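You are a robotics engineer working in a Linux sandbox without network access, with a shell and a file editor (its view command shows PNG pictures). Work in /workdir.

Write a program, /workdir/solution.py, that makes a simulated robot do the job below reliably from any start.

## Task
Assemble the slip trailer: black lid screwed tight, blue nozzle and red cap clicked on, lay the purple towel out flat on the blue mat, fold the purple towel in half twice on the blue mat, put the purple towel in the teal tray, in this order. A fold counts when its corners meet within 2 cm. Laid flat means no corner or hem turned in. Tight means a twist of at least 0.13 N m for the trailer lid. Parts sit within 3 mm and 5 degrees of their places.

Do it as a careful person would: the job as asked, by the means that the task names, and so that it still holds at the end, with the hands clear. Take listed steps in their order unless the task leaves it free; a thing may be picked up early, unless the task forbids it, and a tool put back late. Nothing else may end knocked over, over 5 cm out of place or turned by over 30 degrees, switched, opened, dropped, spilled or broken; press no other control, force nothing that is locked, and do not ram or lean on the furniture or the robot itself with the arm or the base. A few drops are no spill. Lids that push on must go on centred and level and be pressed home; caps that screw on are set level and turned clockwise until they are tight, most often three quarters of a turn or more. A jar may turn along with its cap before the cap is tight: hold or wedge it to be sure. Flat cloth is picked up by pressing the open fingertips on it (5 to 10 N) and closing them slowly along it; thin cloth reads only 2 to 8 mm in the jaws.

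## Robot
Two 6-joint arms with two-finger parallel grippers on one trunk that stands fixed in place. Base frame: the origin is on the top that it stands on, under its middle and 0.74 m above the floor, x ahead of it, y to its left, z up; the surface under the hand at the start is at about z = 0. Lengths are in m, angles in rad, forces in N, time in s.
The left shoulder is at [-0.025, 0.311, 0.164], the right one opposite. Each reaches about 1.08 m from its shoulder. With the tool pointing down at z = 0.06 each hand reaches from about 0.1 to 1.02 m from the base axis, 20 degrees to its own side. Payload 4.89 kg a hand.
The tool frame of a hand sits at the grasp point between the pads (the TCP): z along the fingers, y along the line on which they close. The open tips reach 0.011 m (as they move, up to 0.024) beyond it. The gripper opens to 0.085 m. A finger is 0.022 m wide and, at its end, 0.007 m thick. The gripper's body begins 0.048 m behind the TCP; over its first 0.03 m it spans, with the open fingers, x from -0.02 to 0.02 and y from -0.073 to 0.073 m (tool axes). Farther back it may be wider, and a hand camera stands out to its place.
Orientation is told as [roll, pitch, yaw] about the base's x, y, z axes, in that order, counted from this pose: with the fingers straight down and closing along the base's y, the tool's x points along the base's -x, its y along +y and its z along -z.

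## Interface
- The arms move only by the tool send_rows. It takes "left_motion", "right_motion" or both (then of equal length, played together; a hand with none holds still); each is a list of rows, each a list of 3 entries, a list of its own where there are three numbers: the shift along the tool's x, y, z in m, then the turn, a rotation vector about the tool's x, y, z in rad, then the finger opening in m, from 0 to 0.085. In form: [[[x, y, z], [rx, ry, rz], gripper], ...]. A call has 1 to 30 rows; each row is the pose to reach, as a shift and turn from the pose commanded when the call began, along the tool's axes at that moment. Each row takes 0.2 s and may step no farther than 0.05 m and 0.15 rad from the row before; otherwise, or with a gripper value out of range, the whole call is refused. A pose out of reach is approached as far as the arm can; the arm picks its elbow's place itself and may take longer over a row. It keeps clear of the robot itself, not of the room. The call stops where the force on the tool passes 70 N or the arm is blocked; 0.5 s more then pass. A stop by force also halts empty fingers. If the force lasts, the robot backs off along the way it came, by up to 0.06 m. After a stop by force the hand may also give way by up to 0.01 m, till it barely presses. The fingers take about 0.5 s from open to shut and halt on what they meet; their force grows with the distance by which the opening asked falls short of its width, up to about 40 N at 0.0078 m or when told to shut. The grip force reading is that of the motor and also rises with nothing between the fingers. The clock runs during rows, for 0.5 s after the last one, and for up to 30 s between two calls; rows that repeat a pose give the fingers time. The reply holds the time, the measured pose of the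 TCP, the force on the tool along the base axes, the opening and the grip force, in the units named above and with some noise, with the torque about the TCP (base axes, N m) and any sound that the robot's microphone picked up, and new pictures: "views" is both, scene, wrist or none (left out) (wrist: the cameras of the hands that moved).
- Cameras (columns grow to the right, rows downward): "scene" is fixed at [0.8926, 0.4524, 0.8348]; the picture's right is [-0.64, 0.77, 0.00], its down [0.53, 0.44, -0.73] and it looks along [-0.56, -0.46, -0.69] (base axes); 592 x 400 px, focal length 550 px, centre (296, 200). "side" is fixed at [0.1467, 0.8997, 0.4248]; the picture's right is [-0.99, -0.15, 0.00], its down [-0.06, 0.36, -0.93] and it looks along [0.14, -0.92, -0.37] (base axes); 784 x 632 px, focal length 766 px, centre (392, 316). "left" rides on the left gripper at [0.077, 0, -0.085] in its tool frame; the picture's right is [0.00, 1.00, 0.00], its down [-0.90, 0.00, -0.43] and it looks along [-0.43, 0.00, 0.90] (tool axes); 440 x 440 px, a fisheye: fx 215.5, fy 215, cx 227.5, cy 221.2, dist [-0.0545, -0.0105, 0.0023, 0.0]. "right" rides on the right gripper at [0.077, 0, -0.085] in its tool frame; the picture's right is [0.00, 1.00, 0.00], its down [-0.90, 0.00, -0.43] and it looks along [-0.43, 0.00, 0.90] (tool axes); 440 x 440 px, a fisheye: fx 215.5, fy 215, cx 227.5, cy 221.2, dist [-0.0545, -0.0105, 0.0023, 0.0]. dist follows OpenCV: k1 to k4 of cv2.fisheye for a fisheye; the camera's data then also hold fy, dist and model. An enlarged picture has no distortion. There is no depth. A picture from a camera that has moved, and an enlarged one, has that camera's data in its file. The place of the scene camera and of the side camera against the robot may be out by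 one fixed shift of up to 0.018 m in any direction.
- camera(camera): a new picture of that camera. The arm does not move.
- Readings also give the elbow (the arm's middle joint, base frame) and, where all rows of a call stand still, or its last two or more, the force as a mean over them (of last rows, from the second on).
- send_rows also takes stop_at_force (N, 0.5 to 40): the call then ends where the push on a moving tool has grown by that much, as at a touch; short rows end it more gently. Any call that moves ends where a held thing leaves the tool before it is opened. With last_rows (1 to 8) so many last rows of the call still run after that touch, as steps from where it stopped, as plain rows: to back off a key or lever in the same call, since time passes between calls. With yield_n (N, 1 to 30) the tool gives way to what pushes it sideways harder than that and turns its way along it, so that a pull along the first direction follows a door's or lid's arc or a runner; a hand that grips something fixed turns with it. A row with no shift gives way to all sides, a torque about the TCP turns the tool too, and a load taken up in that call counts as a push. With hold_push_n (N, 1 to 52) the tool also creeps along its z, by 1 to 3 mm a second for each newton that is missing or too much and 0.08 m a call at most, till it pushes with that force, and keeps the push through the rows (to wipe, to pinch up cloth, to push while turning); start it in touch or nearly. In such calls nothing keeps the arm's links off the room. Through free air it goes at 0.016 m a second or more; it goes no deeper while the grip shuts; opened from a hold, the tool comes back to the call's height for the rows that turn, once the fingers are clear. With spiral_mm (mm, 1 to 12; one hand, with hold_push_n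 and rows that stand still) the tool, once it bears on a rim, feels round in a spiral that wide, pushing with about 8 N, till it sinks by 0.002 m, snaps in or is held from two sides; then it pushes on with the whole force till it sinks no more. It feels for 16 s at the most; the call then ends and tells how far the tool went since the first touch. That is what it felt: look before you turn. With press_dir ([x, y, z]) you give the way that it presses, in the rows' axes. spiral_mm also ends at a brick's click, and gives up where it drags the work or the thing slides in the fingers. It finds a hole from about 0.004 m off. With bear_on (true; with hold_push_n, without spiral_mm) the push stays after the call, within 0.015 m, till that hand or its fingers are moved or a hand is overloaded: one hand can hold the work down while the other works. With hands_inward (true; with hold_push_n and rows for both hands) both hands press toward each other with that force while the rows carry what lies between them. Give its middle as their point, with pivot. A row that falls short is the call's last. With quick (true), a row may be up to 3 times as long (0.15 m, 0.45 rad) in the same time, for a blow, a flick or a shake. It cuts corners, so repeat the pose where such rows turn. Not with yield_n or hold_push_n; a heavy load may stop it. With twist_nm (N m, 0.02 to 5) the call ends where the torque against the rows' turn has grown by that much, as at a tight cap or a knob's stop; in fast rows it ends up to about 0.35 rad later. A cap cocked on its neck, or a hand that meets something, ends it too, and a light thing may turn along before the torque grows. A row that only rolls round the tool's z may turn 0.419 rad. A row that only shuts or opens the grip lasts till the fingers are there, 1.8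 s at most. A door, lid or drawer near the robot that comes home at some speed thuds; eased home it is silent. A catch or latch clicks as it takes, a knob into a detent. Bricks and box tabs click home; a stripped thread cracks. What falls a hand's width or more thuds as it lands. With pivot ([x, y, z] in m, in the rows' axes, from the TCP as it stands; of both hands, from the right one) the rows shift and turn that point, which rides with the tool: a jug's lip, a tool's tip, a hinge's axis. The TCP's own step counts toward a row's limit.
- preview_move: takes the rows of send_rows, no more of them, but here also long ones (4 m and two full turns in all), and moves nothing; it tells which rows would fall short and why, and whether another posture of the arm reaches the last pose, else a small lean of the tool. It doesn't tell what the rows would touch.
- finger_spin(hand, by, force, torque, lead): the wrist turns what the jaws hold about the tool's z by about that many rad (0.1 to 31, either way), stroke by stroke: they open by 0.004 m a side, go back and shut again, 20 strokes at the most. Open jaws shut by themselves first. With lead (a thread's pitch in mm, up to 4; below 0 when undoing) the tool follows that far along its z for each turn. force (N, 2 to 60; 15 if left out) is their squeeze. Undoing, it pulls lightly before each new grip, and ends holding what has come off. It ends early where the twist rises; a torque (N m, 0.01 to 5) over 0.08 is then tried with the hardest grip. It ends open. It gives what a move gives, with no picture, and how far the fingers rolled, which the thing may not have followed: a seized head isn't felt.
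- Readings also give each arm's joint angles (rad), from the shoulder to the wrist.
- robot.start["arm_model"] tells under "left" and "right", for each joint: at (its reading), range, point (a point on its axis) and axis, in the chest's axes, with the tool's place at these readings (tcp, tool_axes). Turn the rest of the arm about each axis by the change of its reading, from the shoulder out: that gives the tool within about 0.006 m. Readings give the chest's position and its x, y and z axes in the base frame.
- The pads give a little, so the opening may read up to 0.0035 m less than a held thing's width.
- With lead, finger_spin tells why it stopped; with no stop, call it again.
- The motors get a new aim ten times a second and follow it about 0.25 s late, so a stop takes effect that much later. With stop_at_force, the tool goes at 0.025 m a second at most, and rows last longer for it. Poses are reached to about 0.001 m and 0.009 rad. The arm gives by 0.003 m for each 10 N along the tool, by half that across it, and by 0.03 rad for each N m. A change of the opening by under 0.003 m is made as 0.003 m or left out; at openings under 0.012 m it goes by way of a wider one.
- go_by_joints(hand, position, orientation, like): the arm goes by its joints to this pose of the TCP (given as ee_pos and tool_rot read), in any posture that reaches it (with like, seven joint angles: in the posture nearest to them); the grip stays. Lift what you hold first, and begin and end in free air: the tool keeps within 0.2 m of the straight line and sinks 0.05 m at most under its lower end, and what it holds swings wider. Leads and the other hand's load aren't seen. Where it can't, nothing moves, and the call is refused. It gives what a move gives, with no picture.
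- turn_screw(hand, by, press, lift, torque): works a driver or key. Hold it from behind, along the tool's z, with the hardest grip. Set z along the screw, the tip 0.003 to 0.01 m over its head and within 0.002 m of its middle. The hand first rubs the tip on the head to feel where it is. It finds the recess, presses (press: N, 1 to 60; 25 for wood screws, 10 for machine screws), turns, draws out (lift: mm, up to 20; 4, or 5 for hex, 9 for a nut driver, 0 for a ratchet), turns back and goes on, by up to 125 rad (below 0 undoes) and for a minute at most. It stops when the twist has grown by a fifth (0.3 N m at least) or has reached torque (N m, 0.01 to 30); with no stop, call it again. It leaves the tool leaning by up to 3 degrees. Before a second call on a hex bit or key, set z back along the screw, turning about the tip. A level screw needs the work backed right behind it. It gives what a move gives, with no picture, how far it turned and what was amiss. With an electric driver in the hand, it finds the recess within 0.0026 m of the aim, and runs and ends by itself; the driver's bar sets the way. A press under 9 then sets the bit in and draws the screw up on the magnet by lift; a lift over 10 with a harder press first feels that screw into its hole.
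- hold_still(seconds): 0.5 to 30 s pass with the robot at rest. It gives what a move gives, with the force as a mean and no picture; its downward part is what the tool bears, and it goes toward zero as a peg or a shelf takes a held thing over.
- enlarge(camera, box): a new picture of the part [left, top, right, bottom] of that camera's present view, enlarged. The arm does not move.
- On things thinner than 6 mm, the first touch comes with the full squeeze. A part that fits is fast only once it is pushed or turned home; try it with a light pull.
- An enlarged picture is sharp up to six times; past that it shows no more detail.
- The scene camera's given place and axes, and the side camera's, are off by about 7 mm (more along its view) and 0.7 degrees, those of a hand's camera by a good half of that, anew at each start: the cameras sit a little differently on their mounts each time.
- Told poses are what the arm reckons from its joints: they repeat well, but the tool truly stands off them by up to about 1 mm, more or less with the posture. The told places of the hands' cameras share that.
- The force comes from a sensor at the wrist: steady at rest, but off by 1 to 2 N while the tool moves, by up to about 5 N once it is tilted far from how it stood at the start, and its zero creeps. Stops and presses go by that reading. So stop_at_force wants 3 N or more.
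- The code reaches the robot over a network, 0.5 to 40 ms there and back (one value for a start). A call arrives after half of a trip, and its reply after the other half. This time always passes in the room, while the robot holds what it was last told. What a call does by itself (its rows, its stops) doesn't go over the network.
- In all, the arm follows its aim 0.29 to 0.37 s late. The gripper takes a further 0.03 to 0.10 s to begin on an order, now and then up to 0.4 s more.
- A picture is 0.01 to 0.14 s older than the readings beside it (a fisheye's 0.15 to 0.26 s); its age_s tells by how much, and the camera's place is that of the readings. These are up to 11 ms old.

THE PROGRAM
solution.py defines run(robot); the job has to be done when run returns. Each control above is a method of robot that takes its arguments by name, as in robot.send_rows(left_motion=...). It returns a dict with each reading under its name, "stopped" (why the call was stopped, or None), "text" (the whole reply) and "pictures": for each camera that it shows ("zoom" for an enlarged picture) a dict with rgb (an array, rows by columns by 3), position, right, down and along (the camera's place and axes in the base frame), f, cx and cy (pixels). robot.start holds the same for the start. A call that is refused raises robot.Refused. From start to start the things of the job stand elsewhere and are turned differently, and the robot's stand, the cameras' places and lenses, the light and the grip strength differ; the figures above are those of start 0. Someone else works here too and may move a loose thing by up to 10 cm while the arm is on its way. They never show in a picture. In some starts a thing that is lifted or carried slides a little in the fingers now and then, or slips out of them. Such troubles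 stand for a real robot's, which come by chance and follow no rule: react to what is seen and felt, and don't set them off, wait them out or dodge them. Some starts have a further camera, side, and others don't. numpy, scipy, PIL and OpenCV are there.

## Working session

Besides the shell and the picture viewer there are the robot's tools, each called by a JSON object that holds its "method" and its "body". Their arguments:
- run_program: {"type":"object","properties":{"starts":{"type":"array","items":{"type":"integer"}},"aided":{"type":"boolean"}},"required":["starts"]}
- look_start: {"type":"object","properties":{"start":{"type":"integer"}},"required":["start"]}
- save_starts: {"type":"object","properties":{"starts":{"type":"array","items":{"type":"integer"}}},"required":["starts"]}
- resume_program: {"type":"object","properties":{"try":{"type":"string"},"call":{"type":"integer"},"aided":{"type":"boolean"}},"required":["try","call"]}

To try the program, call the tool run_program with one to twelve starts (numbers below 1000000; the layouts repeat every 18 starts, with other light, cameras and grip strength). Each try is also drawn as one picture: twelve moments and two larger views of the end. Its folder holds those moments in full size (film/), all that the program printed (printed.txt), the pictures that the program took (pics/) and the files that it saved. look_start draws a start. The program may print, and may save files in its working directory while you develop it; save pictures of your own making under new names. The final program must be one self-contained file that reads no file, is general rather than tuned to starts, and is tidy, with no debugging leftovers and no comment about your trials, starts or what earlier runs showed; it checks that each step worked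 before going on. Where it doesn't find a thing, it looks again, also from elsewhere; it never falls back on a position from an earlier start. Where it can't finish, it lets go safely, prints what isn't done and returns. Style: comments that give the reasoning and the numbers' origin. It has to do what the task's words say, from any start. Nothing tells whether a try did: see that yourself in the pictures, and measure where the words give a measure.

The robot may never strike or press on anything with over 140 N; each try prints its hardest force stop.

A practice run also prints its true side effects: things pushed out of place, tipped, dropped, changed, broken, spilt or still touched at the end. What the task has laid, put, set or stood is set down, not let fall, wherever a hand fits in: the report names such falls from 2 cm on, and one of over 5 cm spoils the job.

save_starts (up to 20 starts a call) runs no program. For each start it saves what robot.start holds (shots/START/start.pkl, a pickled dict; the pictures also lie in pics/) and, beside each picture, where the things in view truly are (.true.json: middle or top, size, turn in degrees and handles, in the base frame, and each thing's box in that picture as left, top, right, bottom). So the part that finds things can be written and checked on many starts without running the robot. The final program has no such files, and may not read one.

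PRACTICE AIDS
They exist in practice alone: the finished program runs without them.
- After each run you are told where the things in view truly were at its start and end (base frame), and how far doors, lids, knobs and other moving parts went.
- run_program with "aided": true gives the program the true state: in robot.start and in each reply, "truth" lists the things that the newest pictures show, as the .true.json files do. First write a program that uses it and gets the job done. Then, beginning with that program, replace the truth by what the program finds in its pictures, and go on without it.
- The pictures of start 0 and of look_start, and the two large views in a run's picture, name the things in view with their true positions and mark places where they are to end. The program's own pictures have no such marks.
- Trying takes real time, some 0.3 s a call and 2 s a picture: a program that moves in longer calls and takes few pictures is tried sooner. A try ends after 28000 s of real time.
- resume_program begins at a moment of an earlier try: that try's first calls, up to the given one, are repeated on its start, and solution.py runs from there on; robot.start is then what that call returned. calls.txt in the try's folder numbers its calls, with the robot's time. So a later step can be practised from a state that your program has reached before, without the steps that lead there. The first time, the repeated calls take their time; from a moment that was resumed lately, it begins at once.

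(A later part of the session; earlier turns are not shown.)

```bash
cd /workdir && cat fin/e_table.py fin/y_survey.py fin/dev.py
```

```text
# ---------------------------------------------------------------------------------------------
# What stands on the table, and how much room it leaves the hand
# ---------------------------------------------------------------------------------------------

PARKED = {LEFT: Pose(vec(0.38, 0.55, 0.35), down()), RIGHT: Pose(vec(0.45, -0.5, 0.33), down())}
ROBOT_FEET = vec([0.02, 0, 0.05], [0.06, -0.42, 0.08], [0.06, 0.42, 0.08])  # x, y, radius
TRAY_HEIGHT, HEAP_HEIGHT = 0.04, 0.075


def hand_balls(gap):
    """Balls (x, y, z, radius) in the tool frame that cover fingers, links, body and camera.
    The first four are the fingertips."""
    tip, half = fingertip(gap), gap / 2
    balls = [(x, side * (half + 0.0035), tip - 0.004, 0.005) for x in (-0.007, 0.007) for side in (-1, 1)]
    for side in (-1, 1):
        balls += [(0, side * (half + 0.005), tip - 0.02, 0.011),
                  (0, side * (half + 0.014), tip - 0.042, 0.015),
                  (0, side * (0.047 + 0.12 * gap), -0.065, 0.019)]
    balls += [(0, 0, z, 0.038) for z in (-0.11, -0.15, -0.19)]
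    return np.array(balls + [(0, 0, -0.065, 0.022), (*CAMERA_PLACE, 0.024)])


class Table:
    """The things seen so far, and the ways of the right hand among them."""

    def __init__(self, arms, eyes):
        self.arms, self.eyes = arms, eyes
        self.mat = self.tray = None
        self.heap = np.zeros((0, 3))  # points on the towel's outline
        self.parts = {}  # shape -> Part, for those that stand or lie on the table
        self.trailer_top = BOTTLE.length

    def holds(self, point):
        """Whether a point is in the working area: the mat, and the table to its right."""
        return (0 < point[0] < self.mat.corner(1, 0)[0] + 0.1
                and -0.72 < point[1] < self.mat.corner(0, 1)[1] + 0.02
                and (norm(ROBOT_FEET[:, :2] - point[:2]) > ROBOT_FEET[:, 2] + 0.02).all())

    def obstacles(self, without=None):
        """Upright cylinders (x, y, radius, top). Two huge ones stand for the crowded bench
        beyond the mat and for the laundry to its left."""
        far = 50.0
        found = [(x, y, radius, 0.1 if y else 1.0) for x, y, radius in ROBOT_FEET]
        found += [(self.mat.corner(1, 0)[0] + 0.1 + far, 0, far, 0.2),
                  (0.4, self.mat.corner(0, 1)[1] + 0.03 + far, far, 0.12)]
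        found += [(x, y, 0.02, HEAP_HEIGHT) for x, y, _ in self.heap]
        if self.tray:
            found += [(*self.tray.corner(*side)[:2], 0.004, TRAY_HEIGHT)
                      for s in np.linspace(-1, 1, 30) for side in ((s, 1), (s, -1), (1, s), (-1, s))]
        for shape, part in self.parts.items():
            if shape is without:
                continue
            x, y, z = part.centre
            if shape is BOTTLE:
                found += [(x, y, 0.027, 0.066), (x, y, 0.018, 0.088), (x, y, 0.009, self.trailer_top)]
            else:
                found += [(x, y, max(shape.radius, shape.length / 2), z + shape.length / 2)]
        return np.array(found)

    @staticmethod
    def room(pose, gap, obstacles):
        """The least distance of the right hand and wrist from anything; below zero if the pose
        collides, or if the arm would be folded, stretched or twisted to near its limits."""
        joints = arm_joints(RIGHT, pose)
        if (joints is None or not 0.45 < joints[2] < 2.72 or math.sin(joints[4]) < 0.45
                or abs(joints[5]) > ROLL_RANGE):
            return -1.0
        balls = hand_balls(gap)
        middles = np.vstack([pose.p + balls[:, :3] @ pose.R.T, arm_shape(RIGHT, joints)[1]])
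        radii = np.append(balls[:, 3], [0.065] * 3)
        beside = norm(middles[:, None, :2] - obstacles[:, :2]) - obstacles[:, 2]
        above = middles[:, None, 2] - obstacles[:, 3]
        nearest = np.hypot(np.maximum(beside, 0), np.maximum(above, 0)).min(axis=1)
        # The table cannot have been moved, so only the wrist keeps its distance from it.
        return min((nearest - radii).min(), (middles[-3:, 2] - radii[-3:]).min(),
                   (middles[4:, 2] - radii[4:]).min() + 0.02)

    def go(self, poses, gap=None, without=None, tries=12):
        """Take the right hand to the first of these poses that it can get to, and return that.

        It goes as low as is safe, so that a part which slips out of the fingers falls little."""
        obstacles = self.obstacles(without)
        for goal in itertools.islice(poses, tries):
            heights = []
            for height in (0.07, 0.12, 0.16, 0.2, 0.28):
                way = round_the_base(RIGHT, at_least(self.arms.pose(RIGHT), height), at_least(goal, height))
                if all(self.room(way(s), gap or 0.04, obstacles) > 0.02 for s in np.linspace(0, 1, 25)):
                    heights.append(height)
            for height in sorted({*heights[:1], *heights[-1:]}) or [0.28]:
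                if self.arms.reaches(RIGHT, goal, height):
                    self.arms.travel(RIGHT, goal, gap, height)
                    return goal
        raise Trouble("the right hand finds no way there")

    def joint_travel(self, pose):
        now, then = arm_joints(RIGHT, self.arms.pose(RIGHT)), arm_joints(RIGHT, pose)
        return 0.0 if now is None else abs(then - now).max()

    def look_down(self, point, height=0.14, yaws=None, slant=0.0, gap=None):
        """Bring the right camera above `point`, or `slant` short of it, or as near as it can go."""
        outward, obstacles = unit(flat(point - SHOULDER)), self.obstacles()
        place = CAMERA_PLACE + CAMERA_AXES @ self.eyes.mount[RIGHT][:3]
        options = []
        for yaw, aside, lift in itertools.product(yaws or np.radians(np.arange(0, 360, 20)),
                                                  (0, 0.04, 0.08, 0.12), (0, 0.05)):
            camera = flat(point) - slant * toward(yaw) + aside * outward
            pose = Pose(camera - flat(down(yaw) @ place) + (height + lift) * UP, down(yaw))
            if self.room(pose, gap or self.arms.opening[RIGHT], obstacles) > 0.012:
                options.append((60 * aside + 10 * lift + 0.3 * self.joint_travel(pose), pose))
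        return self.go(best_first(options), gap)

    # -- finding things --

    def find_mat(self, hand):
        """Look at the table from high up, from another place each time, till the mat is seen."""
        for x, y in ((0.47, 0.1), (0.55, 0.2), (0.4, 0.0)):
            self.arms.travel(hand, Pose(vec(x, y, 0.36), down()), OPEN)
            view = self.eyes.wide(hand)
            for pixels in patches(cleaned(is_mat(view), 2), 5000)[:1]:
                box = Rectangle.around(view.on_level(pixels))
                if 0.3 < box.width and box.length < 0.8:
                    if abs(box.yaw) > math.pi / 4:  # its first side is to be the one along x
                        box = Rectangle(box.x, box.y, box.yaw % math.pi - math.pi / 2, box.width, box.length)
                    self.mat = box
                    return view
        raise Trouble("the blue mat is not to be seen")

    def calibrate(self, hand, views):
        mount, mat, miss = calibrate(views, self.mat)
        if miss > 0.5:
            raise Trouble(f"the {hand} camera's views of the mat do not agree")
        self.eyes.mount[hand], self.mat = mount, mat

    def note_tray(self, view):
        for pixels in patches(cleaned(is_tray(view), 1), 2000):
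            box = Rectangle.around(view.on_level(cv2.convexHull(pixels)[:, 0], TRAY_HEIGHT))
            if self.holds(box.centre) and 0.18 < box.width and box.length < 0.34:
                self.tray = box
                return True
        return False

    def note_heap(self, view):
        for pixels in patches(cleaned(is_towel(view), 1), 1000):
            points = view.on_level(thinned(pixels, 30), 0.02)
            if self.holds(points.mean(axis=0)):
                self.heap = np.vstack([points, (points + points.mean(axis=0)) / 2])
                return

    def sightings(self, view, shape):
        """Where this view shows something of the shape's colour and size."""
        boxes = [box for _, box in outlines(view, shape, self.mat, shape.length / 3 if shape is not BOTTLE else 0.045)]
        bottle = self.parts.get(BOTTLE) if shape is not BOTTLE else None
        return [box.centre for box in boxes if self.holds(box.centre)
                and not (bottle and bottle.outside(view, view.project(box.centre + shape.length / 3 * UP)[None])[0] < 0)]

    def note_things(self, view):
        """Bring the places of the tray and the loose parts up to date from a wide view."""
        self.note_tray(view)
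        for shape in list(self.parts):
            places = self.sightings(view, shape)
            if len(places) == 1 and norm(places[0] - flat(self.parts[shape].centre)) > 0.015:
                self.parts[shape] = shape.standing(*places[0][:2])

    def search_views(self):
        """Views that between them cover the working area, the strip beside the mat first."""
        side = self.mat.corner(0, -1)[1]
        for x, y, yaw in ((0.42, side - 0.08, 0.0), (0.55, side - 0.12, 1.3), (0.36, side, -1.3),
                          (0.5, self.mat.y, 0.0), (0.5, -0.55, 0.0), (0.3, self.mat.y, 1.3)):
            try:
                self.go([Pose(vec(x, y, 0.3), down(yaw))], OPEN if self.arms.gap(RIGHT) < 0.005 else None)
            except Trouble:
                continue
            yield self.eyes.wide(RIGHT)


def best_first(options):
    return [pose for _, pose in sorted(options, key=lambda option: option[0])]


def survey(table):
    """Find the mat, calibrate both cameras on its edges, and note what stands where."""
    arms, eyes = table.arms, table.eyes
    arms.travel(RIGHT, PARKED[RIGHT], OPEN)
    views = [table.find_mat(LEFT)]
    for along, across, height, yaw in ((0.4, -0.4, 0.25, 1.5), (0.1, 0.3, 0.15, 1.5), (0.5, -0.3, 0.17, -1.5)):
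        arms.travel(LEFT, Pose(table.mat.corner(along, across) + height * UP, down(yaw)), height=0.15)
        views.append(eyes.wide(LEFT))
    table.calibrate(LEFT, views)
    overview = View(views[0].picture, eyes.mount[LEFT])
    table.note_heap(overview)
    arms.travel(LEFT, PARKED[LEFT])

    # The right hand does the fine work, so it also sees one corner from close by, from three sides.
    corner = table.mat.corner(1, -1)
    ahead = heading(corner - SHOULDER)
    views = []
    for yaw in (ahead + 2.0, ahead, ahead - 2.0):
        arms.travel(RIGHT, Pose(corner + 0.06 * toward(yaw) + 0.15 * UP, down(yaw)), height=0.15)
        views += [eyes.wide(RIGHT), eyes.close(RIGHT, corner, 0.08, wait=False)]
    high = list(itertools.islice(table.search_views(), 1))
    table.calibrate(RIGHT, views + high)
    for view in (overview, View(high[0].picture, eyes.mount[RIGHT])):
        table.note_tray(view)
        for shape in (BOTTLE, LID, NOZZLE, CAP):
            for place in table.sightings(view, shape)[:1]:
                table.parts[shape] = shape.standing(*place[:2])


# ---- development harness (not part of the final program) ----
import pickle, os, json, re, time, traceback
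np.set_printoptions(precision=4, suppress=True, linewidth=200)
_LOG=None
def say(*a):
    global _LOG
    _LOG=_LOG or open('log.txt','w'); print(*a,file=_LOG,flush=True)
class Spy:
    def __init__(s,r): s.r=r; s.start=r.start; s.Refused=r.Refused; s.n=0; s.truth={t['name']:t for t in r.start.get('truth',[])}; s.tag=''; s.last=r.start; s.keep=True
    def __getattr__(s,name):
        def f(**kw):
            s.n+=1
            try: o=getattr(s.r,name)(**kw)
            except s.Refused as e: say(s.n,name,'REFUSED',e); raise
            for t in o.get('truth',[]) or []: s.truth[t['name']]=t
            opts={k:(v if not k.endswith('_motion') else len(v)) for k,v in kw.items()}
            if name in('camera','enlarge'):
                pic=next(iter(o['pictures'].values())); say(s.n,name,opts,s.tag)
                if s.keep: os.makedirs('d',exist_ok=True); pickle.dump(dict(pic=pic,cam=kw['camera'],tag=s.tag,truth=dict(s.truth),seen=[t['name'] for t in o.get('truth',[]) or []],last={k:v for k,v in s.last.items() if k not in('pictures','text','arm_model')}),open('d/%03d.pkl'%s.n,'wb'))
            elif name=='preview_move': say(s.n,'preview',o['text'][:200].replace('\n',' '))
            else:
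                s.last=o
                for h in [h for h in HANDS if h+'_motion' in kw] or ([kw['hand']] if 'hand' in kw else []):
                    say(s.n,h[0],'t',o['time'],o[h+'_ee_pos'],o[h+'_tool_rot'],'F',o[h+'_contact_force'],'T',o[h+'_torque'],'gap',o[h+'_finger_gap'],o[h+'_finger_force'],{k:v for k,v in opts.items() if not k.endswith('_motion')} or '')
                x=[l[:260] for l in o['text'].split('\n') if not re.match(r'(left_|right_|chest|time|left joints|right joints)',l)]
                if x: say('    >>',x)
            return o
        return f
def claim():
    Q=json.load(open('/workdir/exp/queue.json'))
    for k,v in enumerate(Q):
        try: os.mkdir('/workdir/exp/claimed/%d'%k)
        except OSError: continue
        print('VARIANT',v); return v
    print('VARIANT last',Q[-1]); return Q[-1]
```

```bash
cd /workdir && cat fin/f_trailer.py exp/f2.py
```

```text
# ---------------------------------------------------------------------------------------------
# Assembling the slip trailer
# ---------------------------------------------------------------------------------------------

# Heights of each part's open end over the table: when it first meets the trailer, and when home.
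MEETS = {LID: 0.084, NOZZLE: 0.095, CAP: 0.120}
HOME = {LID: 0.070, NOZZLE: 0.086, CAP: 0.104}
GRIP_HEIGHT = {BOTTLE: 0.04, LID: 0.003, NOZZLE: 0.005, CAP: 0.008}  # of the tips, on an upright part
COMPLIANCE = 0.00047  # m by which arm and pads give for each newton along the tool

# Standing a part up: it is picked with the wrist leaning toward its closed end, and put down with
# the wrist leaning 70 degrees the other way, where the gripper's body is 12 mm from the table.
# That leaves it 12 to 19 degrees from upright, and it topples only from 35 degrees on.
PICK_LEAN = {NOZZLE: -0.30, CAP: -0.14}
PICK_STATION = {NOZZLE: 0.012, CAP: 0.015}  # of the pads' middle: the open end then stands out
STAND_LEAN = math.radians(70)


def grip_pose(point, yaw, gaps, lean=0.0, roll=0.0, lowest=0.001):
    """The pose with `point` on the tool's axis and the fingertips' lowest corner at `lowest`."""
    R = leaning(toward(yaw), lean) @ leaning(left_of(toward(yaw)), roll) @ down(yaw)
    corner = min(fingertip(gap) * R[2, 2] - 0.011 * abs(R[2, 0]) - (gap / 2 + 0.007) * abs(R[2, 1])
                 for gap in gaps)
    return Pose(point + R[:, 2] * (lowest - corner - point[2]) / R[2, 2], R)


def gaps_for(shape):
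    """The opening with which to go down round a part, and the one at which it is held."""
    return 2 * shape.radius + 0.016, 2 * shape.radius


def upright_grip(part, yaw, lean=0.0):
    height = part.base[2] + GRIP_HEIGHT[part.shape]
    return grip_pose(flat(part.base) + (height + 0.008) * UP, yaw, gaps_for(part.shape), lean, lowest=height)


def stand_up_grip(part):
    shape = part.shape
    return grip_pose(part.base + PICK_STATION[shape] * part.axis, heading(-part.axis),
                     gaps_for(shape), PICK_LEAN[shape], lowest=floor_under(part) + 0.001)


def floor_under(part):
    return part.rings()[..., 2].min()


YAWS = np.radians(np.arange(0, 360, 15))


class Assembly:
    def __init__(self, table):
        self.table, self.arms, self.eyes = table, table.arms, table.eyes

    # -- looking --

    def examine(self, shape, point):
        """A close look at what may be the part; None if it is not."""
        table = self.table
        for _ in range(3):
            table.look_down(point, gap=OPEN)
            table.note_things(self.eyes.wide(RIGHT))
            part = self.fit(shape, point)
            if part or shape not in table.parts or norm(flat(table.parts[shape].centre - point)) < 0.015:
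                break
            point = flat(table.parts[shape].centre)
        if part and shape is CAP:
            part = self.orient_cap(part)
        return part

    def fit(self, shape, point):
        view = self.eyes.close(RIGHT, flat(point) + 0.01 * UP, 0.045, wait=False)
        fits = [fit_part(view, shape, *found)[0] for found in outlines(view, shape, self.table.mat, 0.01)]
        part, miss = min(fits, key=lambda fit: fit[1], default=(None, 1))
        say('fit', shape.name, part and (part.centre, part.axis), miss)
        return part if miss < 0.0007 else None

    def orient_cap(self, cap):
        """The cap's two ends have the same outline, so look at one: the open end has a dark hole."""
        if not cap.upright:
            yaw = heading(cap.axis)
            self.table.look_down(cap.centre, yaws=[yaw, yaw + math.pi], slant=0.12)
        view = self.eyes.close(RIGHT, cap.centre, 0.03)
        seen = cap.axis * np.sign(cap.axis @ (view.position - cap.centre))
        end = Part(CAP, cap.centre + seen * CAP.length / 2, -seen)
        rim = end.rings()[0] - end.base
        light = view.colours[2]
        inner, outer = (np.median(sample(light, view.project(end.base + share * rim))) for share in (0.15, 0.78))
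        say('cap end', inner, outer, seen @ unit(view.position - cap.centre))
        axis = -seen if inner < 0.7 * outer else seen
        return Part(CAP, cap.centre - axis * CAP.length / 2, axis)

    def find(self, shape):
        """The loose part: where it was last seen, or else wherever a search turns it up."""
        table = self.table

        def places():
            if shape in table.parts:
                yield flat(table.parts[shape].centre)
            for view in table.search_views():
                table.note_things(view)
                yield from table.sightings(view, shape)

        for point in places():
            try:
                part = self.examine(shape, point)
            except Trouble as trouble:
                say('examine', trouble)
                continue
            if part:
                table.parts[shape] = part
                return part
        raise Trouble(f"the {shape.name} is nowhere to be seen")

    def find_bottle(self, lidded):
        """The bottle's axis to a few tenths of a millimetre, from straight above its dark mouth or
        its lid: seen from there, an error in height makes none in place."""
        table = self.table
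        shape, floor = (LID, HOME[LID]) if lidded else (MOUTH, 0.0)

        def places():
            if BOTTLE in table.parts:
                yield flat(table.parts[BOTTLE].base)
            for view in table.search_views():
                yield from table.sightings(view, BOTTLE)

        for point in places():
            for _ in range(4):
                table.look_down(point, table.trailer_top + 0.055)
                view = self.eyes.close(RIGHT, point + 0.08 * UP, 0.04)
                fits = [fit_outline(view, pixels, lambda x, y: shape.standing(x, y, floor), box[:2], (0.001,) * 2)
                        for pixels, box in outlines(view, shape, table.mat, 0.08)]
                part, miss = min(fits, key=lambda fit: fit[1], default=(None, 1))
                say('bottle', part and part.base, miss, 'nadir', view.position)
                if miss < 0.0012:
                    last, point = point, flat(part.base)
                    table.parts[BOTTLE] = BOTTLE.standing(*point[:2])
                    if norm(point - last) < 0.003:
                        return point
                    continue
                moved = table.sightings(self.eyes.wide(RIGHT), BOTTLE)
                if not moved:
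                    break
                point = min(moved, key=lambda place: norm(place - point))
                table.parts[BOTTLE] = BOTTLE.standing(*point[:2])
        raise Trouble("the bottle is nowhere to be seen")

    # -- picking up and putting down --

    def pick(self, part, grips, gap=None):
        """Close on the part in the first of these poses that the arm can take."""
        arms, (wide, width) = self.arms, gaps_for(part.shape)
        gap = gap or wide
        hover = self.table.go((raised(grip, 0.03) for grip in grips
                               if arms.reaches(RIGHT, grip, 0.16)), gap, part.shape)
        arms.settle(RIGHT, hover, 0.0005)
        if arms.touch(RIGHT, 0.027, force=5):
            arms.shift([RIGHT], 0.03 * UP)
            raise Trouble(f"the fingers met something on the way down to the {part.shape.name}")
        arms.settle(RIGHT, raised(hover, -0.03))
        # In small steps, so that the pads do not flick the light part away.
        arms.grip([RIGHT], *np.arange(gap - 0.004, width - 0.004, -0.0032), 0, 0)
        if not 0.7 * width < arms.gap(RIGHT) < 1.25 * max(width, part.shape.length):
            raise Trouble(f"the fingers missed the {part.shape.name}")
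        del self.table.parts[part.shape]

    def unload(self):
        """Take the push off before the fingers open, or the hand would lurch down."""
        for _ in range(3):
            if self.arms.load(RIGHT) < 2.5:
                return
            self.arms.shift([RIGHT], COMPLIANCE * (self.arms.load(RIGHT) - 1) * UP, seconds=0.4)

    def let_go(self, shape):
        self.unload()
        held = self.arms.gap(RIGHT)
        self.arms.grip([RIGHT], *(held + vec(0, 0.003, 0.006, 0.01, 0.016, 0.016)))

    def put_down(self, part, poses):
        """Set the held part on the table in the first of the (pose, part there) that can be reached."""
        arms = self.arms
        hovers = [raised(pose, 0.02) for pose, _ in poses]
        hover = self.table.go(hovers, without=part.shape)
        arms.settle(RIGHT, hover, 0.001)
        arms.touch(RIGHT, 0.026, step=0.002)
        self.table.parts[part.shape] = next(there for (_, there), option in zip(poses, hovers) if option is hover)
        self.let_go(part.shape)
        now = arms.pose(RIGHT)
        arms.move({RIGHT: Pose(now.p - 0.045 * now.R[:, 2] + 0.005 * UP, now.R)}, seconds=1.2)

    def spots(self, near, without):
        """Places with room all round for the upright hand, the nearest to `near` first."""
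        table, obstacles = self.table, self.table.obstacles(without)
        grid = [vec(x, y, 0) for x in np.arange(0.3, 0.62, 0.04) for y in np.arange(-0.3, 0.2, 0.04)]
        free = [spot for spot in grid if norm(flat(spot - SHOULDER)) > 0.33
                and abs(table.mat.outside(spot)) > 0.025
                and (norm(obstacles[:, :2] - spot[:2]) - obstacles[:, 2]).min() > 0.09]
        return sorted(free, key=lambda spot: norm(spot - flat(near)))

    def stand_up(self, part):
        table, shape = self.table, part.shape
        obstacles, gaps = table.obstacles(shape), gaps_for(shape)
        grip, options = stand_up_grip(part), []
        for spot, yaw in itertools.product(self.spots(part.centre, shape), YAWS):
            pose = grip_pose(spot + 0.011 * UP, yaw, gaps, STAND_LEAN)
            if table.room(pose, gaps[0], obstacles) > 0.025:
                joints = abs(arm_joints(RIGHT, pose) - arm_joints(RIGHT, grip))
                there = shape.standing(*(pose.p + pose.R[:, 2] * fingertip(gaps[1]))[:2])
                options.append((joints.max() + 3 * norm(pose.p - grip.p), (pose, there)))
        if not options:
            raise Trouble(f"there is no room to stand the {shape.name} up")
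        self.pick(part, [grip])
        self.put_down(part, best_first(options))

    def any_grips(self, part):
        """Grips that only have to carry the part: (pose, opening), the plainest first."""
        shape, options = part.shape, []
        obstacles, (wide, width) = self.table.obstacles(shape), gaps_for(shape)
        leans = (0, -0.3, 0.3, -0.55, 0.55)
        if part.upright:
            grips = [(abs(lean), upright_grip(part, yaw, lean), wide) for yaw in YAWS for lean in leans]
        else:
            # Gripped askew, a round part turns in between the pads by itself.
            grips, thick = [], shape.heights[1]
            for end, skew, lean, roll in itertools.product((0, math.pi), (0, -0.3, 0.3, -0.55, 0.55),
                                                           leans, (0, -0.15, 0.15)):
                yaw = heading(part.axis) + end + skew
                gap = width + 0.012 + thick * abs(math.sin(skew))
                point = part.base + thick / 2 * part.axis - 0.01 * lean * toward(yaw)
                grips.append((abs(lean) + 1.5 * abs(skew) + 3 * abs(roll),
                              grip_pose(point, yaw, (gap, width), lean, roll, floor_under(part) + 0.001), gap))
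        for cost, pose, gap in grips:
            room = self.table.room(pose, gap, obstacles)
            if room > 0.002:
                options.append((cost - 50 * min(room, 0.015) + 0.03 * self.table.joint_travel(pose), (pose, gap)))
        return best_first(options)

    def bring_out(self, part):
        """Carry a part from where the hand is cramped to where it has room."""
        table, shape = self.table, part.shape
        grip, gap = next(((grip, gap) for grip, gap in self.any_grips(part)[:40]
                          if self.arms.reaches(RIGHT, grip, 0.16)), (None, None))
        if grip is None:
            raise Trouble(f"the {shape.name} lies where the hand cannot get at it")
        obstacles, options = table.obstacles(shape), []
        middle = flat(part.centre)
        if not part.upright:  # the pads will have turned it square to them
            askew = math.asin(part.axis @ grip.R[:, 1])
            square = unit(part.axis - math.sin(askew) * flat(grip.R[:, 1]))
            part = shape.lying(*middle[:2], heading(square))
        for spot, yaw in itertools.product(self.spots(part.centre, shape)[:25], YAWS):
            spin = turn(yaw * UP)
            pose = Pose(spot + spin @ (grip.p - middle), spin @ grip.R)
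            there = Part(shape, spot + spin @ (part.base - middle), spin @ part.axis)
            if table.room(pose, gap, obstacles) > 0.02 and (part.upright or self.can_stand_up(there, obstacles, 0.025)):
                joints = abs(arm_joints(RIGHT, pose) - arm_joints(RIGHT, grip))
                options.append((joints.max() + 3 * norm(spot - middle), (pose, there)))
        if not options:
            raise Trouble(f"there is no free place for the {shape.name}")
        self.pick(part, [grip], gap)
        self.put_down(part, best_first(options))

    def can_stand_up(self, part, obstacles, margin):
        return self.table.room(stand_up_grip(part), gaps_for(part.shape)[0], obstacles) > margin

    def take_upright(self, shape):
        """Get the part into the upright hand, open end down; tell how far that lies below the TCP."""
        table = self.table
        for _ in range(6):
            part = self.find(shape)
            obstacles = table.obstacles(shape)
            if part.upright:
                rooms = [(table.room(grip, gaps_for(shape)[0], obstacles), grip)
                         for grip in (upright_grip(part, yaw) for yaw in YAWS)]
                grips = best_first([(0.2 * table.joint_travel(grip) - 100 * min(room, 0.03), grip)
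                                    for room, grip in rooms if room > 0.008])
                grips = [grip for grip in grips[:8] if self.arms.reaches(RIGHT, grip, 0.16)]
                if grips:
                    self.pick(part, grips)
                    return self.arms.pose(RIGHT).p[2] - part.base[2]
            elif self.can_stand_up(part, obstacles, 0.012) and self.arms.reaches(RIGHT, stand_up_grip(part), 0.16):
                self.stand_up(part)
                continue
            self.bring_out(part)
        raise Trouble(f"the {shape.name} will not stand up")


def tr(r,*names):
    return [(n[-6:],r.truth[n]['centre'],r.truth[n]['yaw'],r.truth[n]['tilt']) for n in names if n in r.truth]
NAME={LID:'trailer lid',NOZZLE:'trailer nozzle',CAP:'nozzle cap',BOTTLE:'slip trailer bottle'}
def run(robot):
    r=Spy(robot); a=Arms(r); e=Eyes(a); T=Table(a,e); A=Assembly(T); h=RIGHT
    try:
        survey(T); say('SURVEY',T.mat,T.tray,{s.name:p.centre for s,p in T.parts.items()},e.mount)
        for shape in (LID,NOZZLE,CAP):
            r.tag=shape.name
            drop=A.take_upright(shape); e.close(h,a.pose(h).p+0.015*a.pose(h).R[:,2],0.035); say('HELD',a.pose(h).p,tr(r,NAME[shape]))
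            B=A.find_bottle(shape is not LID); R=a.pose(h).R; say('BOTTLE',B,tr(r,NAME[BOTTLE]))
            hover=Pose(B+(MEETS[shape]+drop+0.008)*UP,R)
            a.move({h:at_least(hover,a.pose(h).p[2])}); a.move({h:hover}); a.settle(h,hover,0.0002)
            e.close(h,B+MEETS[shape]*UP,0.035); say('HOVER',a.pose(h).p,tr(r,NAME[shape]))
            a.touch(h,0.04,force=4,step=0.002); z=lambda:1e3*(a.pose(h).p[2]-drop); log=['touch %.1f'%z()]
            if shape is LID:
                for k in range(4):
                    q=arm_joints(h,a.pose(h)); p0=a.pose(h)
                    if k:
                        A.unload(); p0=a.pose(h); a.grip([h],0.047,0.047)
                        a.follow({h:lambda s:Pose(p0.p,turn(UP*s*(q[5]+2.7))@p0.R)},eased=False); a.grip([h],0.038,0,0)
                    q=arm_joints(h,a.pose(h)); n=max(1,int((2.7-q[5])/0.25))
                    a.reply=r.send_rows(right_motion=[[[0,0,0],[0,0,0.25*(i+1)],0] for i in range(n)],hold_push_n=15 if k==0 else 40,twist_nm=0.18)
                    log.append('q %.1f->%.1f z %.1f T %.2f %s'%(q[5],arm_joints(h,a.pose(h))[5],z(),a.reply['right_torque'][2],bool(a.reply['stopped'])))
                    if a.reply['stopped']:
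                        a.reply=r.send_rows(right_motion=[[[0,0,0],[0,0,0.1*(i+1)],0] for i in range(3)],hold_push_n=40,twist_nm=0.4); log.append('T %.2f'%a.reply['right_torque'][2]); break
            else:
                for k in range(26):
                    a.shift([h],-0.0015*UP); log.append('%.1f:%.0f%s'%(z(),a.load(h),'CLICK' if 'click' in a.reply['text'] else ''))
                    if a.load(h)>36: break
            A.let_go(shape); a.shift([h],0.03*UP,OPEN); e.close(h,B+MEETS[shape]*UP,0.04)
            T.trailer_top=HOME[shape]+shape.length
            print(shape.name,'t',a.reply['time'],' '.join(log),tr(r,NAME[shape],NAME[BOTTLE]))
    except Exception: print(traceback.format_exc()[-700:])
```

```bash
cd /workdir && ls runs/ | tail -5; cut -c1-260 runs/041_start2/log.txt | sed -n 30,140p
```

```text
040_start4
040_start6
041_start0
041_start14
041_start2
fit lid (array([ 0.359 , -0.2064,  0.0125]), array([0., 0., 1.])) 7.349122290478413e-05
38 preview every row is in reach
39 preview every row is in reach
40 preview every row is in reach
41 preview every row is in reach
42 preview every row is in reach
43 preview every row is in reach
44 preview every row is in reach
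45 preview every row is in reach
46 preview every row is in reach
47 preview every row is in reach
48 r t 56.1 [0.3586, -0.2064, 0.0696] [0.005, 0.002, 0.002] F [0.8, -0.2, -0.5] T [0.03, 0.12, 0.03] gap 0.0512 0.1 
49 r t 56.9 [0.3591, -0.2063, 0.0572] [0.003, 0.002, 0.004] F [0.1, -0.1, 0.2] T [0.02, 0.02, -0.02] gap 0.0512 0.1 
50 r t 57.9 [0.3591, -0.2062, 0.0559] [-0.005, 0.001, -0.005] F [0.0, 0.1, 0.0] T [-0.02, 0.01, 0.0] gap 0.0512 0.1 
51 r t 58.9 [0.3592, -0.2063, 0.0559] [0.005, 0.002, 0.003] F [0.5, -0.1, 0.2] T [0.01, 0.07, 0.0] gap 0.0512 0.1 
52 r t 59.9 [0.3589, -0.2073, 0.0562] [-0.006, -0.007, -0.005] F [0.1, -0.1, 0.4] T [0.0, 0.03, 0.0] gap 0.0512 0.0 
53 r t 61.0 [0.3593, -0.2061, 0.0571] [0.005, -0.002, 0.003] F [0.2, 0.0, -0.2] T [-0.03, 0.01, -0.02] gap 0.0512 0.1 
54 r t 63.0 [0.3583, -0.2062, 0.0292] [0.004, 0.0, 0.001] F [0.0, -0.5, -0.1] T [0.06, 0.02, -0.01] gap 0.0512 0.0 {'stop_at_force': 5}
55 r t 64.0 [0.3598, -0.2059, 0.0263] [-0.005, -0.001, 0.002] F [0.1, 0.1, 0.7] T [-0.02, 0.02, 0.0] gap 0.0512 0.1 
56 r t 65.0 [0.3586, -0.2071, 0.0263] [0.005, 0.007, 0.002] F [0.5, -0.1, 0.5] T [0.02, 0.07, 0.0] gap 0.0512 0.2 
57 r t 66.0 [0.3588, -0.206, 0.0262] [-0.005, -0.003, 0.0] F [0.2, -0.2, 0.0] T [0.01, 0.03, 0.0] gap 0.0512 0.0 
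58 r t 67.0 [0.3598, -0.206, 0.0262] [0.003, -0.003, 0.0] F [-0.1, -0.3, -0.3] T [0.01, -0.02, -0.01] gap 0.0512 0.1 
59 r t 69.5 [0.3599, -0.2058, 0.0272] [0.003, -0.005, 0.0] F [-0.9, -0.2, 3.0] T [-0.05, 0.0, -0.02] gap 0.0347 39.1 
61 enlarge {'camera': 'right', 'box': [170, 202, 286, 318]} lid
HELD [ 0.3599 -0.2058  0.0272] [('er lid', [0.359, -0.206, 0.013], -66.0, 0)]
62 preview every row is in reach
63 r t 71.6 [0.3594, -0.2062, 0.1191] [0.003, -0.003, 0.0] F [0.8, -0.2, 0.1] T [0.05, 0.1, -0.02] gap 0.0347 39.5 
64 r t 74.2 [0.6395, -0.2237, 0.1383] [-0.002, 0.0, -0.703] F [-0.3, -0.6, -0.3] T [0.07, -0.06, -0.02] gap 0.0347 39.2 
66 enlarge {'camera': 'right', 'box': [171, 67, 286, 182]} lid
bottle [ 0.5795 -0.1761  0.    ] 0.00021034552854659838 nadir [ 0.5833 -0.1762  0.2258]
BOTTLE [ 0.5795 -0.1761  0.    ] [('bottle', [0.579, -0.176, 0.042], -90.0, 0)]
67 r t 76.3 [0.5794, -0.176, 0.1385] [-0.002, 0.0, -0.703] F [0.1, -0.5, -0.7] T [0.09, 0.03, 0.01] gap 0.0347 39.2 
68 r t 77.1 [0.5795, -0.1762, 0.1192] [-0.002, 0.0, -0.702] F [-0.3, -0.4, -0.1] T [0.02, -0.02, 0.01] gap 0.0347 39.3 
70 enlarge {'camera': 'right', 'box': [177, 191, 280, 294]} lid
HOVER [ 0.5795 -0.1763  0.1191] [('er lid', [0.578, -0.175, 0.104], -107.0, 0)]
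71 r t 80.0 [0.5795, -0.1763, 0.1116] [-0.002, 0.0, -0.702] F [0.1, -0.4, 0.8] T [0.04, -0.01, 0.04] gap 0.0347 39.4 {'stop_at_force': 4}
    >> ["stopped in row 7 (right hand): the force on the tool changed by as much as was asked; the commanded pose now lies on the row's line, as far along as the tool got"]
72 r t 82.0 [0.5803, -0.1767, 0.1113] [0.004, -0.002, -2.449] F [0.1, -2.7, 15.4] T [0.03, 0.1, 0.05] gap 0.0347 39.0 {'hold_push_n': 15, 'twist_nm': 0.18}
73 r t 83.0 [0.5799, -0.1765, 0.1116] [0.002, -0.002, -2.451] F [0.8, -1.0, 2.7] T [0.05, 0.02, -0.01] gap 0.0347 39.5 
74 r t 84.0 [0.5788, -0.1764, 0.1114] [0.0, -0.003, -2.451] F [0.1, -0.5, 0.0] T [0.07, 0.05, -0.03] gap 0.0347 39.3 
75 r t 85.3 [0.5788, -0.1764, 0.1114] [0.002, -0.003, -2.451] F [0.3, -0.4, -0.3] T [0.05, 0.05, -0.02] gap 0.0468 0.0 
76 r t 89.7 [0.579, -0.1762, 0.1114] [0.002, 0.002, 0.232] F [0.2, 0.3, 0.2] T [-0.03, 0.01, -0.01] gap 0.0468 0.5 
77 r t 94.1 [0.5788, -0.1761, 0.1112] [-0.007, 0.0, 2.895] F [-0.1, -0.8, -0.1] T [0.11, 0.01, -0.02] gap 0.0468 0.2 
78 r t 95.7 [0.5788, -0.1761, 0.1112] [-0.007, 0.0, 2.895] F [0.2, -0.7, -0.2] T [0.11, 0.05, -0.02] gap 0.0 32.1 
79 r t 100.6 [0.5794, -0.1763, 0.031] [-0.002, 0.004, -2.358] F [-0.1, -0.2, 0.2] T [0.01, 0.0, 0.01] gap 0.0 32.2 {'hold_push_n': 40, 'twist_nm': 0.18}
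80 r t 102.0 [0.5794, -0.1762, 0.0309] [-0.002, 0.003, -2.353] F [-0.4, -0.3, 0.1] T [0.02, -0.04, 0.02] gap 0.0471 0.0 
81 r t 106.5 [0.5794, -0.1763, 0.0317] [0.0, 0.001, 0.344] F [-0.2, -0.1, -0.3] T [0.02, -0.01, 0.0] gap 0.0471 0.1 
82 r t 110.7 [0.5795, -0.1761, 0.0308] [0.002, 0.0, 2.902] F [0.4, -0.4, -0.2] T [0.05, 0.07, 0.0] gap 0.0471 0.1 
83 r t 112.3 [0.5795, -0.1761, 0.0307] [0.002, 0.0, 2.902] F [0.3, -0.7, -0.2] T [0.1, 0.06, -0.01] gap 0.0 29.6 
84 r t 113.7 [0.581, -0.1763, 0.0242] [-0.005, 0.0, 2.178] F [-0.5, -0.6, 0.3] T [0.09, -0.06, -0.01] gap 0.0 29.0 {'hold_push_n': 40, 'twist_nm': 0.18}
    >> ['stopped in row 5 (right hand): the torque grew by the amount asked; the commanded pose is now the measured one']
85 r t 114.9 [0.5823, -0.1764, 0.0241] [-0.01, 0.0, 1.887] F [-7.7, -3.9, 39.4] T [0.03, 0.25, 0.21] gap 0.0 28.9 {'hold_push_n': 40, 'twist_nm': 0.4}
86 r t 116.1 [0.5811, -0.1764, 0.0263] [-0.007, -0.002, 1.879] F [0.0, -0.5, -0.5] T [0.06, 0.01, 0.0] gap 0.0 29.5 
87 r t 118.1 [0.5811, -0.1764, 0.0264] [-0.007, -0.002, 1.879] F [0.2, -0.5, -0.4] T [0.08, 0.04, -0.01] gap 0.0161 0.1 
88 r t 119.5 [0.5812, -0.1763, 0.0564] [-0.001, -0.003, 1.88] F [-0.3, -0.5, -0.9] T [0.05, -0.04, -0.04] gap 0.0853 0.0 
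90 enlarge {'camera': 'right', 'box': [147, 232, 317, 402]} lid
91 preview every row is in reach
92 r t 122.1 [0.5808, -0.1763, 0.1606] [-0.003, -0.003, 1.88] F [-0.3, -0.7, -0.5] T [0.08, -0.02, -0.04] gap 0.0853 0.1 
93 r t 125.1 [0.2407, -0.193, 0.1588] [0.0, 0.002, 1.398] F [0.6, -0.2, -0.7] T [0.03, 0.1, -0.04] gap 0.0853 0.0 
94 r t 125.9 [0.2397, -0.1929, 0.1401] [0.002, 0.004, 1.398] F [-0.3, -0.6, 0.2] T [0.07, -0.02, -0.01] gap 0.0853 0.1 
96 camera {'camera': 'right'} nozzle
97 enlarge {'camera': 'right', 'box': [184, 83, 271, 170]} nozzle
fit nozzle (array([ 0.2229, -0.2643,  0.0067]), array([-0.9487,  0.1622, -0.2715])) 0.00016874237173674048
98 preview every row is in reach
99 preview every row is in reach
100 preview every row is in reach
101 r t 132.2 [0.2361, -0.2661, 0.069] [0.005, 0.297, -0.175] F [0.4, -0.9, 0.3] T [0.1, 0.07, -0.04] gap 0.0285 0.1 
102 r t 133.0 [0.2354, -0.2669, 0.058] [-0.005, 0.305, -0.169] F [-0.3, -0.8, 1.2] T [0.09, -0.07, -0.03] gap 0.0285 0.0 
103 r t 134.0 [0.2365, -0.2659, 0.0578] [0.006, 0.297, -0.166] F [-0.3, -1.4, 1.1] T [0.16, -0.07, -0.07] gap 0.0285 0.0 
104 r t 135.0 [0.2353, -0.267, 0.0578] [-0.004, 0.295, -0.169] F [0.1, -1.2, 0.1] T [0.13, 0.02, -0.04] gap 0.0285 0.2 
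105 r t 136.0 [0.2357, -0.2661, 0.0578] [0.005, 0.305, -0.166] F [0.7, -1.2, 0.4] T [0.16, 0.1, -0.06] gap 0.0285 0.0 
106 r t 137.0 [0.2364, -0.267, 0.057] [-0.003, 0.297, -0.177] F [0.5, -1.3, -0.1] T [0.18, 0.08, -0.05] gap 0.0285 0.0 
107 r t 139.1 [0.2361, -0.2671, 0.03] [-0.003, 0.297, -0.177] F [0.2, -1.4, 0.0] T [0.17, 0.06, -0.03] gap 0.0285 0.1 {'stop_at_force': 5}
108 r t 140.1 [0.2354, -0.266, 0.0281] [-0.004, 0.304, -0.168] F [-0.1, -1.6, 0.2] T [0.22, 0.0, -0.08] gap 0.0285 0.0 
109 r t 141.1 [0.2361, -0.267, 0.0272] [0.007, 0.297, -0.164] F [0.0, -1.1, 0.0] T [0.14, 0.02, -0.05] gap 0.0285 0.1 
110 r t 142.1 [0.2362, -0.2659, 0.028] [-0.003, 0.295, -0.176] F [0.0, -1.4, -0.7] T [0.19, 0.06, -0.06] gap 0.0285 0.0 
111 r t 143.1 [0.2351, -0.2669, 0.0269] [-0.004, 0.306, -0.168] F [0.3, -0.8, 0.2] T [0.13, 0.07, -0.03] gap 0.0285 0.0 
112 r t 145.1 [0.2351, -0.2669, 0.0269] [-0.004, 0.304, -0.168] F [0.2, -0.8, 0.2] T [0.12, 0.07, -0.03] gap 0.0183 39.6 
113 preview every row is in reach
114 r t 146.0 [0.2352, -0.2668, 0.0702] [-0.004, 0.306, -0.168] F [0.6, -0.4, -0.3] T [0.05, 0.1, -0.04] gap 0.0183 40.1 
115 r t 147.4 [0.3132, -0.1822, 0.0703] [0.004, 0.298, -0.166] F [0.0, -1.6, -0.5] T [0.18, 0.02, -0.08] gap 0.0183 39.8 
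116 r t 148.2 [0.3122, -0.1823, 0.0479] [0.002, 0.3, -0.174] F [0.7, -0.9, 0.2] T [0.12, 0.12, -0.04] gap 0.0183 40.0 
117 r t 151.3 [0.3132, -0.1821, 0.0271] [0.002, 0.3, -0.174] F [0.1, -0.9, 1.1] T [0.11, -0.04, -0.02] gap 0.0183 39.7 {'stop_at_force': 3.0}
    >> ["stopped in row 13 (right hand): the force on the tool changed by as much as was asked; the commanded pose now lies on the row's line, as far along as the tool got"]
118 r t 153.9 [0.3135, -0.183, 0.027] [0.002, 0.3, -0.174] F [-0.3, -1.0, 0.3] T [0.11, -0.02, -0.03] gap 0.0347 0.0 
119 r t 155.7 [0.3262, -0.1847, 0.0752] [0.002, 0.3, -0.174] F [0.2, -1.5, -0.5] T [0.18, 0.08, -0.09] gap 0.0347 0.0 
120 preview every row is in reach
121 r t 157.3 [0.3745, -0.1788, 0.1398] [0.002, 0.003, 0.003] F [-0.1, -1.0, -0.4] T [0.15, -0.01, -0.03] gap 0.0853 0.1 
123 camera {'camera': 'right'} nozzle
124 enlarge {'camera': 'right', 'box': [184, 83, 272, 171]} nozzle
fit nozzle (array([ 0.3   , -0.1775,  0.0067]), array([-0.9514,  0.1451, -0.2715])) 0.00014063210945740214
125 preview every row is in reach
126 preview every row is in reach
127 preview every row is in reach
128 r t 160.4 [0.2988, -0.1779, 0.0701] [-0.002, -0.301, -0.152] F [0.1, 0.4, 0.5] T [-0.05, 0.04, -0.07] gap 0.0325 0.0 
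129 r t 161.2 [0.299, -0.1767, 0.0574] [-0.004, -0.301, -0.15] F [0.1, -0.2, 0.2] T [0.05, -0.01, -0.04] gap 0.0325 0.0 
130 r t 162.2 [0.299, -0.1777, 0.0574] [-0.002, -0.301, -0.15] F [0.1, -0.6, 0.2] T [0.09, 0.01, -0.02] gap 0.0325 0.1 
131 r t 163.2 [0.299, -0.1777, 0.0573] [0.007, -0.298, -0.154] F [-0.1, -0.4, 0.0] T [0.05, -0.04, -0.02] gap 0.0325 0.0 
132 r t 164.3 [0.2981, -0.1764, 0.0584] [-0.002, -0.3, -0.15] F [0.1, -0.1, -0.7] T [-0.01, -0.04, -0.03] gap 0.0325 0.1 
133 r t 165.3 [0.2993, -0.1776, 0.0571] [-0.002, -0.3, -0.15] F [0.4, 0.9, -0.5] T [-0.14, 0.04, -0.08] gap 0.0325 0.0 
134 r t 167.3 [0.299, -0.1773, 0.0303] [-0.002, -0.3, -0.15] F [0.2, 0.0, 0.0] T [0.0, 0.02, -0.03] gap 0.0325 0.1 {'stop_at_force': 5}
135 r t 168.3 [0.299, -0.1776, 0.0274] [-0.002, -0.3, -0.15] F [0.0, 0.3, 0.2] T [-0.03, -0.02, -0.05] gap 0.0325 0.0 
136 r t 169.3 [0.299, -0.1776, 0.0273] [-0.002, -0.3, -0.15] F [-0.2, 0.2, 0.4] T [-0.02, -0.04, -0.04] gap 0.0325 0.2 
137 r t 170.3 [0.298, -0.1768, 0.0273] [0.007, -0.298, -0.154] F [-0.3, 0.3, 0.7] T [-0.01, -0.04, -0.03] gap 0.0325 0.1 
138 r t 171.4 [0.2991, -0.1776, 0.0284] [-0.002, -0.3, -0.15] F [0.0, 0.0, 0.1] T [-0.01, 0.0, -0.04] gap 0.0325 0.1 
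139 r t 173.6 [0.2991, -0.1776, 0.0283] [-0.002, -0.3, -0.15] F [0.1, 0.2, 0.1] T [-0.02, 0.0, -0.04] gap 0.017 36.3 
140 preview every row is in reach
141 r t 174.4 [0.2987, -0.1777, 0.0704] [-0.002, -0.299, -0.15] F [0.1, -0.1, -1.4] T [0.0, -0.06, -0.06] gap 0.017 36.2 
142 r t 179.1 [0.3169, -0.1624, 0.0694] [-0.01, 1.22, 0.776] F [-1.3, 0.5, 1.5] T [0.12, -0.16, 0.22] gap 0.017 35.6 
143 r t 179.9 [0.3169, -0.1636, 0.04] [0.007, 1.224, 0.791] F [-1.6, 1.3, 1.7] T [0.11, -0.2, 0.32] gap 0.017 35.9 
144 r t 182.6 [0.3173, -0.1633, 0.0216] [0.006, 1.218, 0.792] F [-1.7, 0.7, 1.1] T [0.09, -0.18, 0.27] gap 0.017 36.0 {'stop_at_force': 3.0}
```

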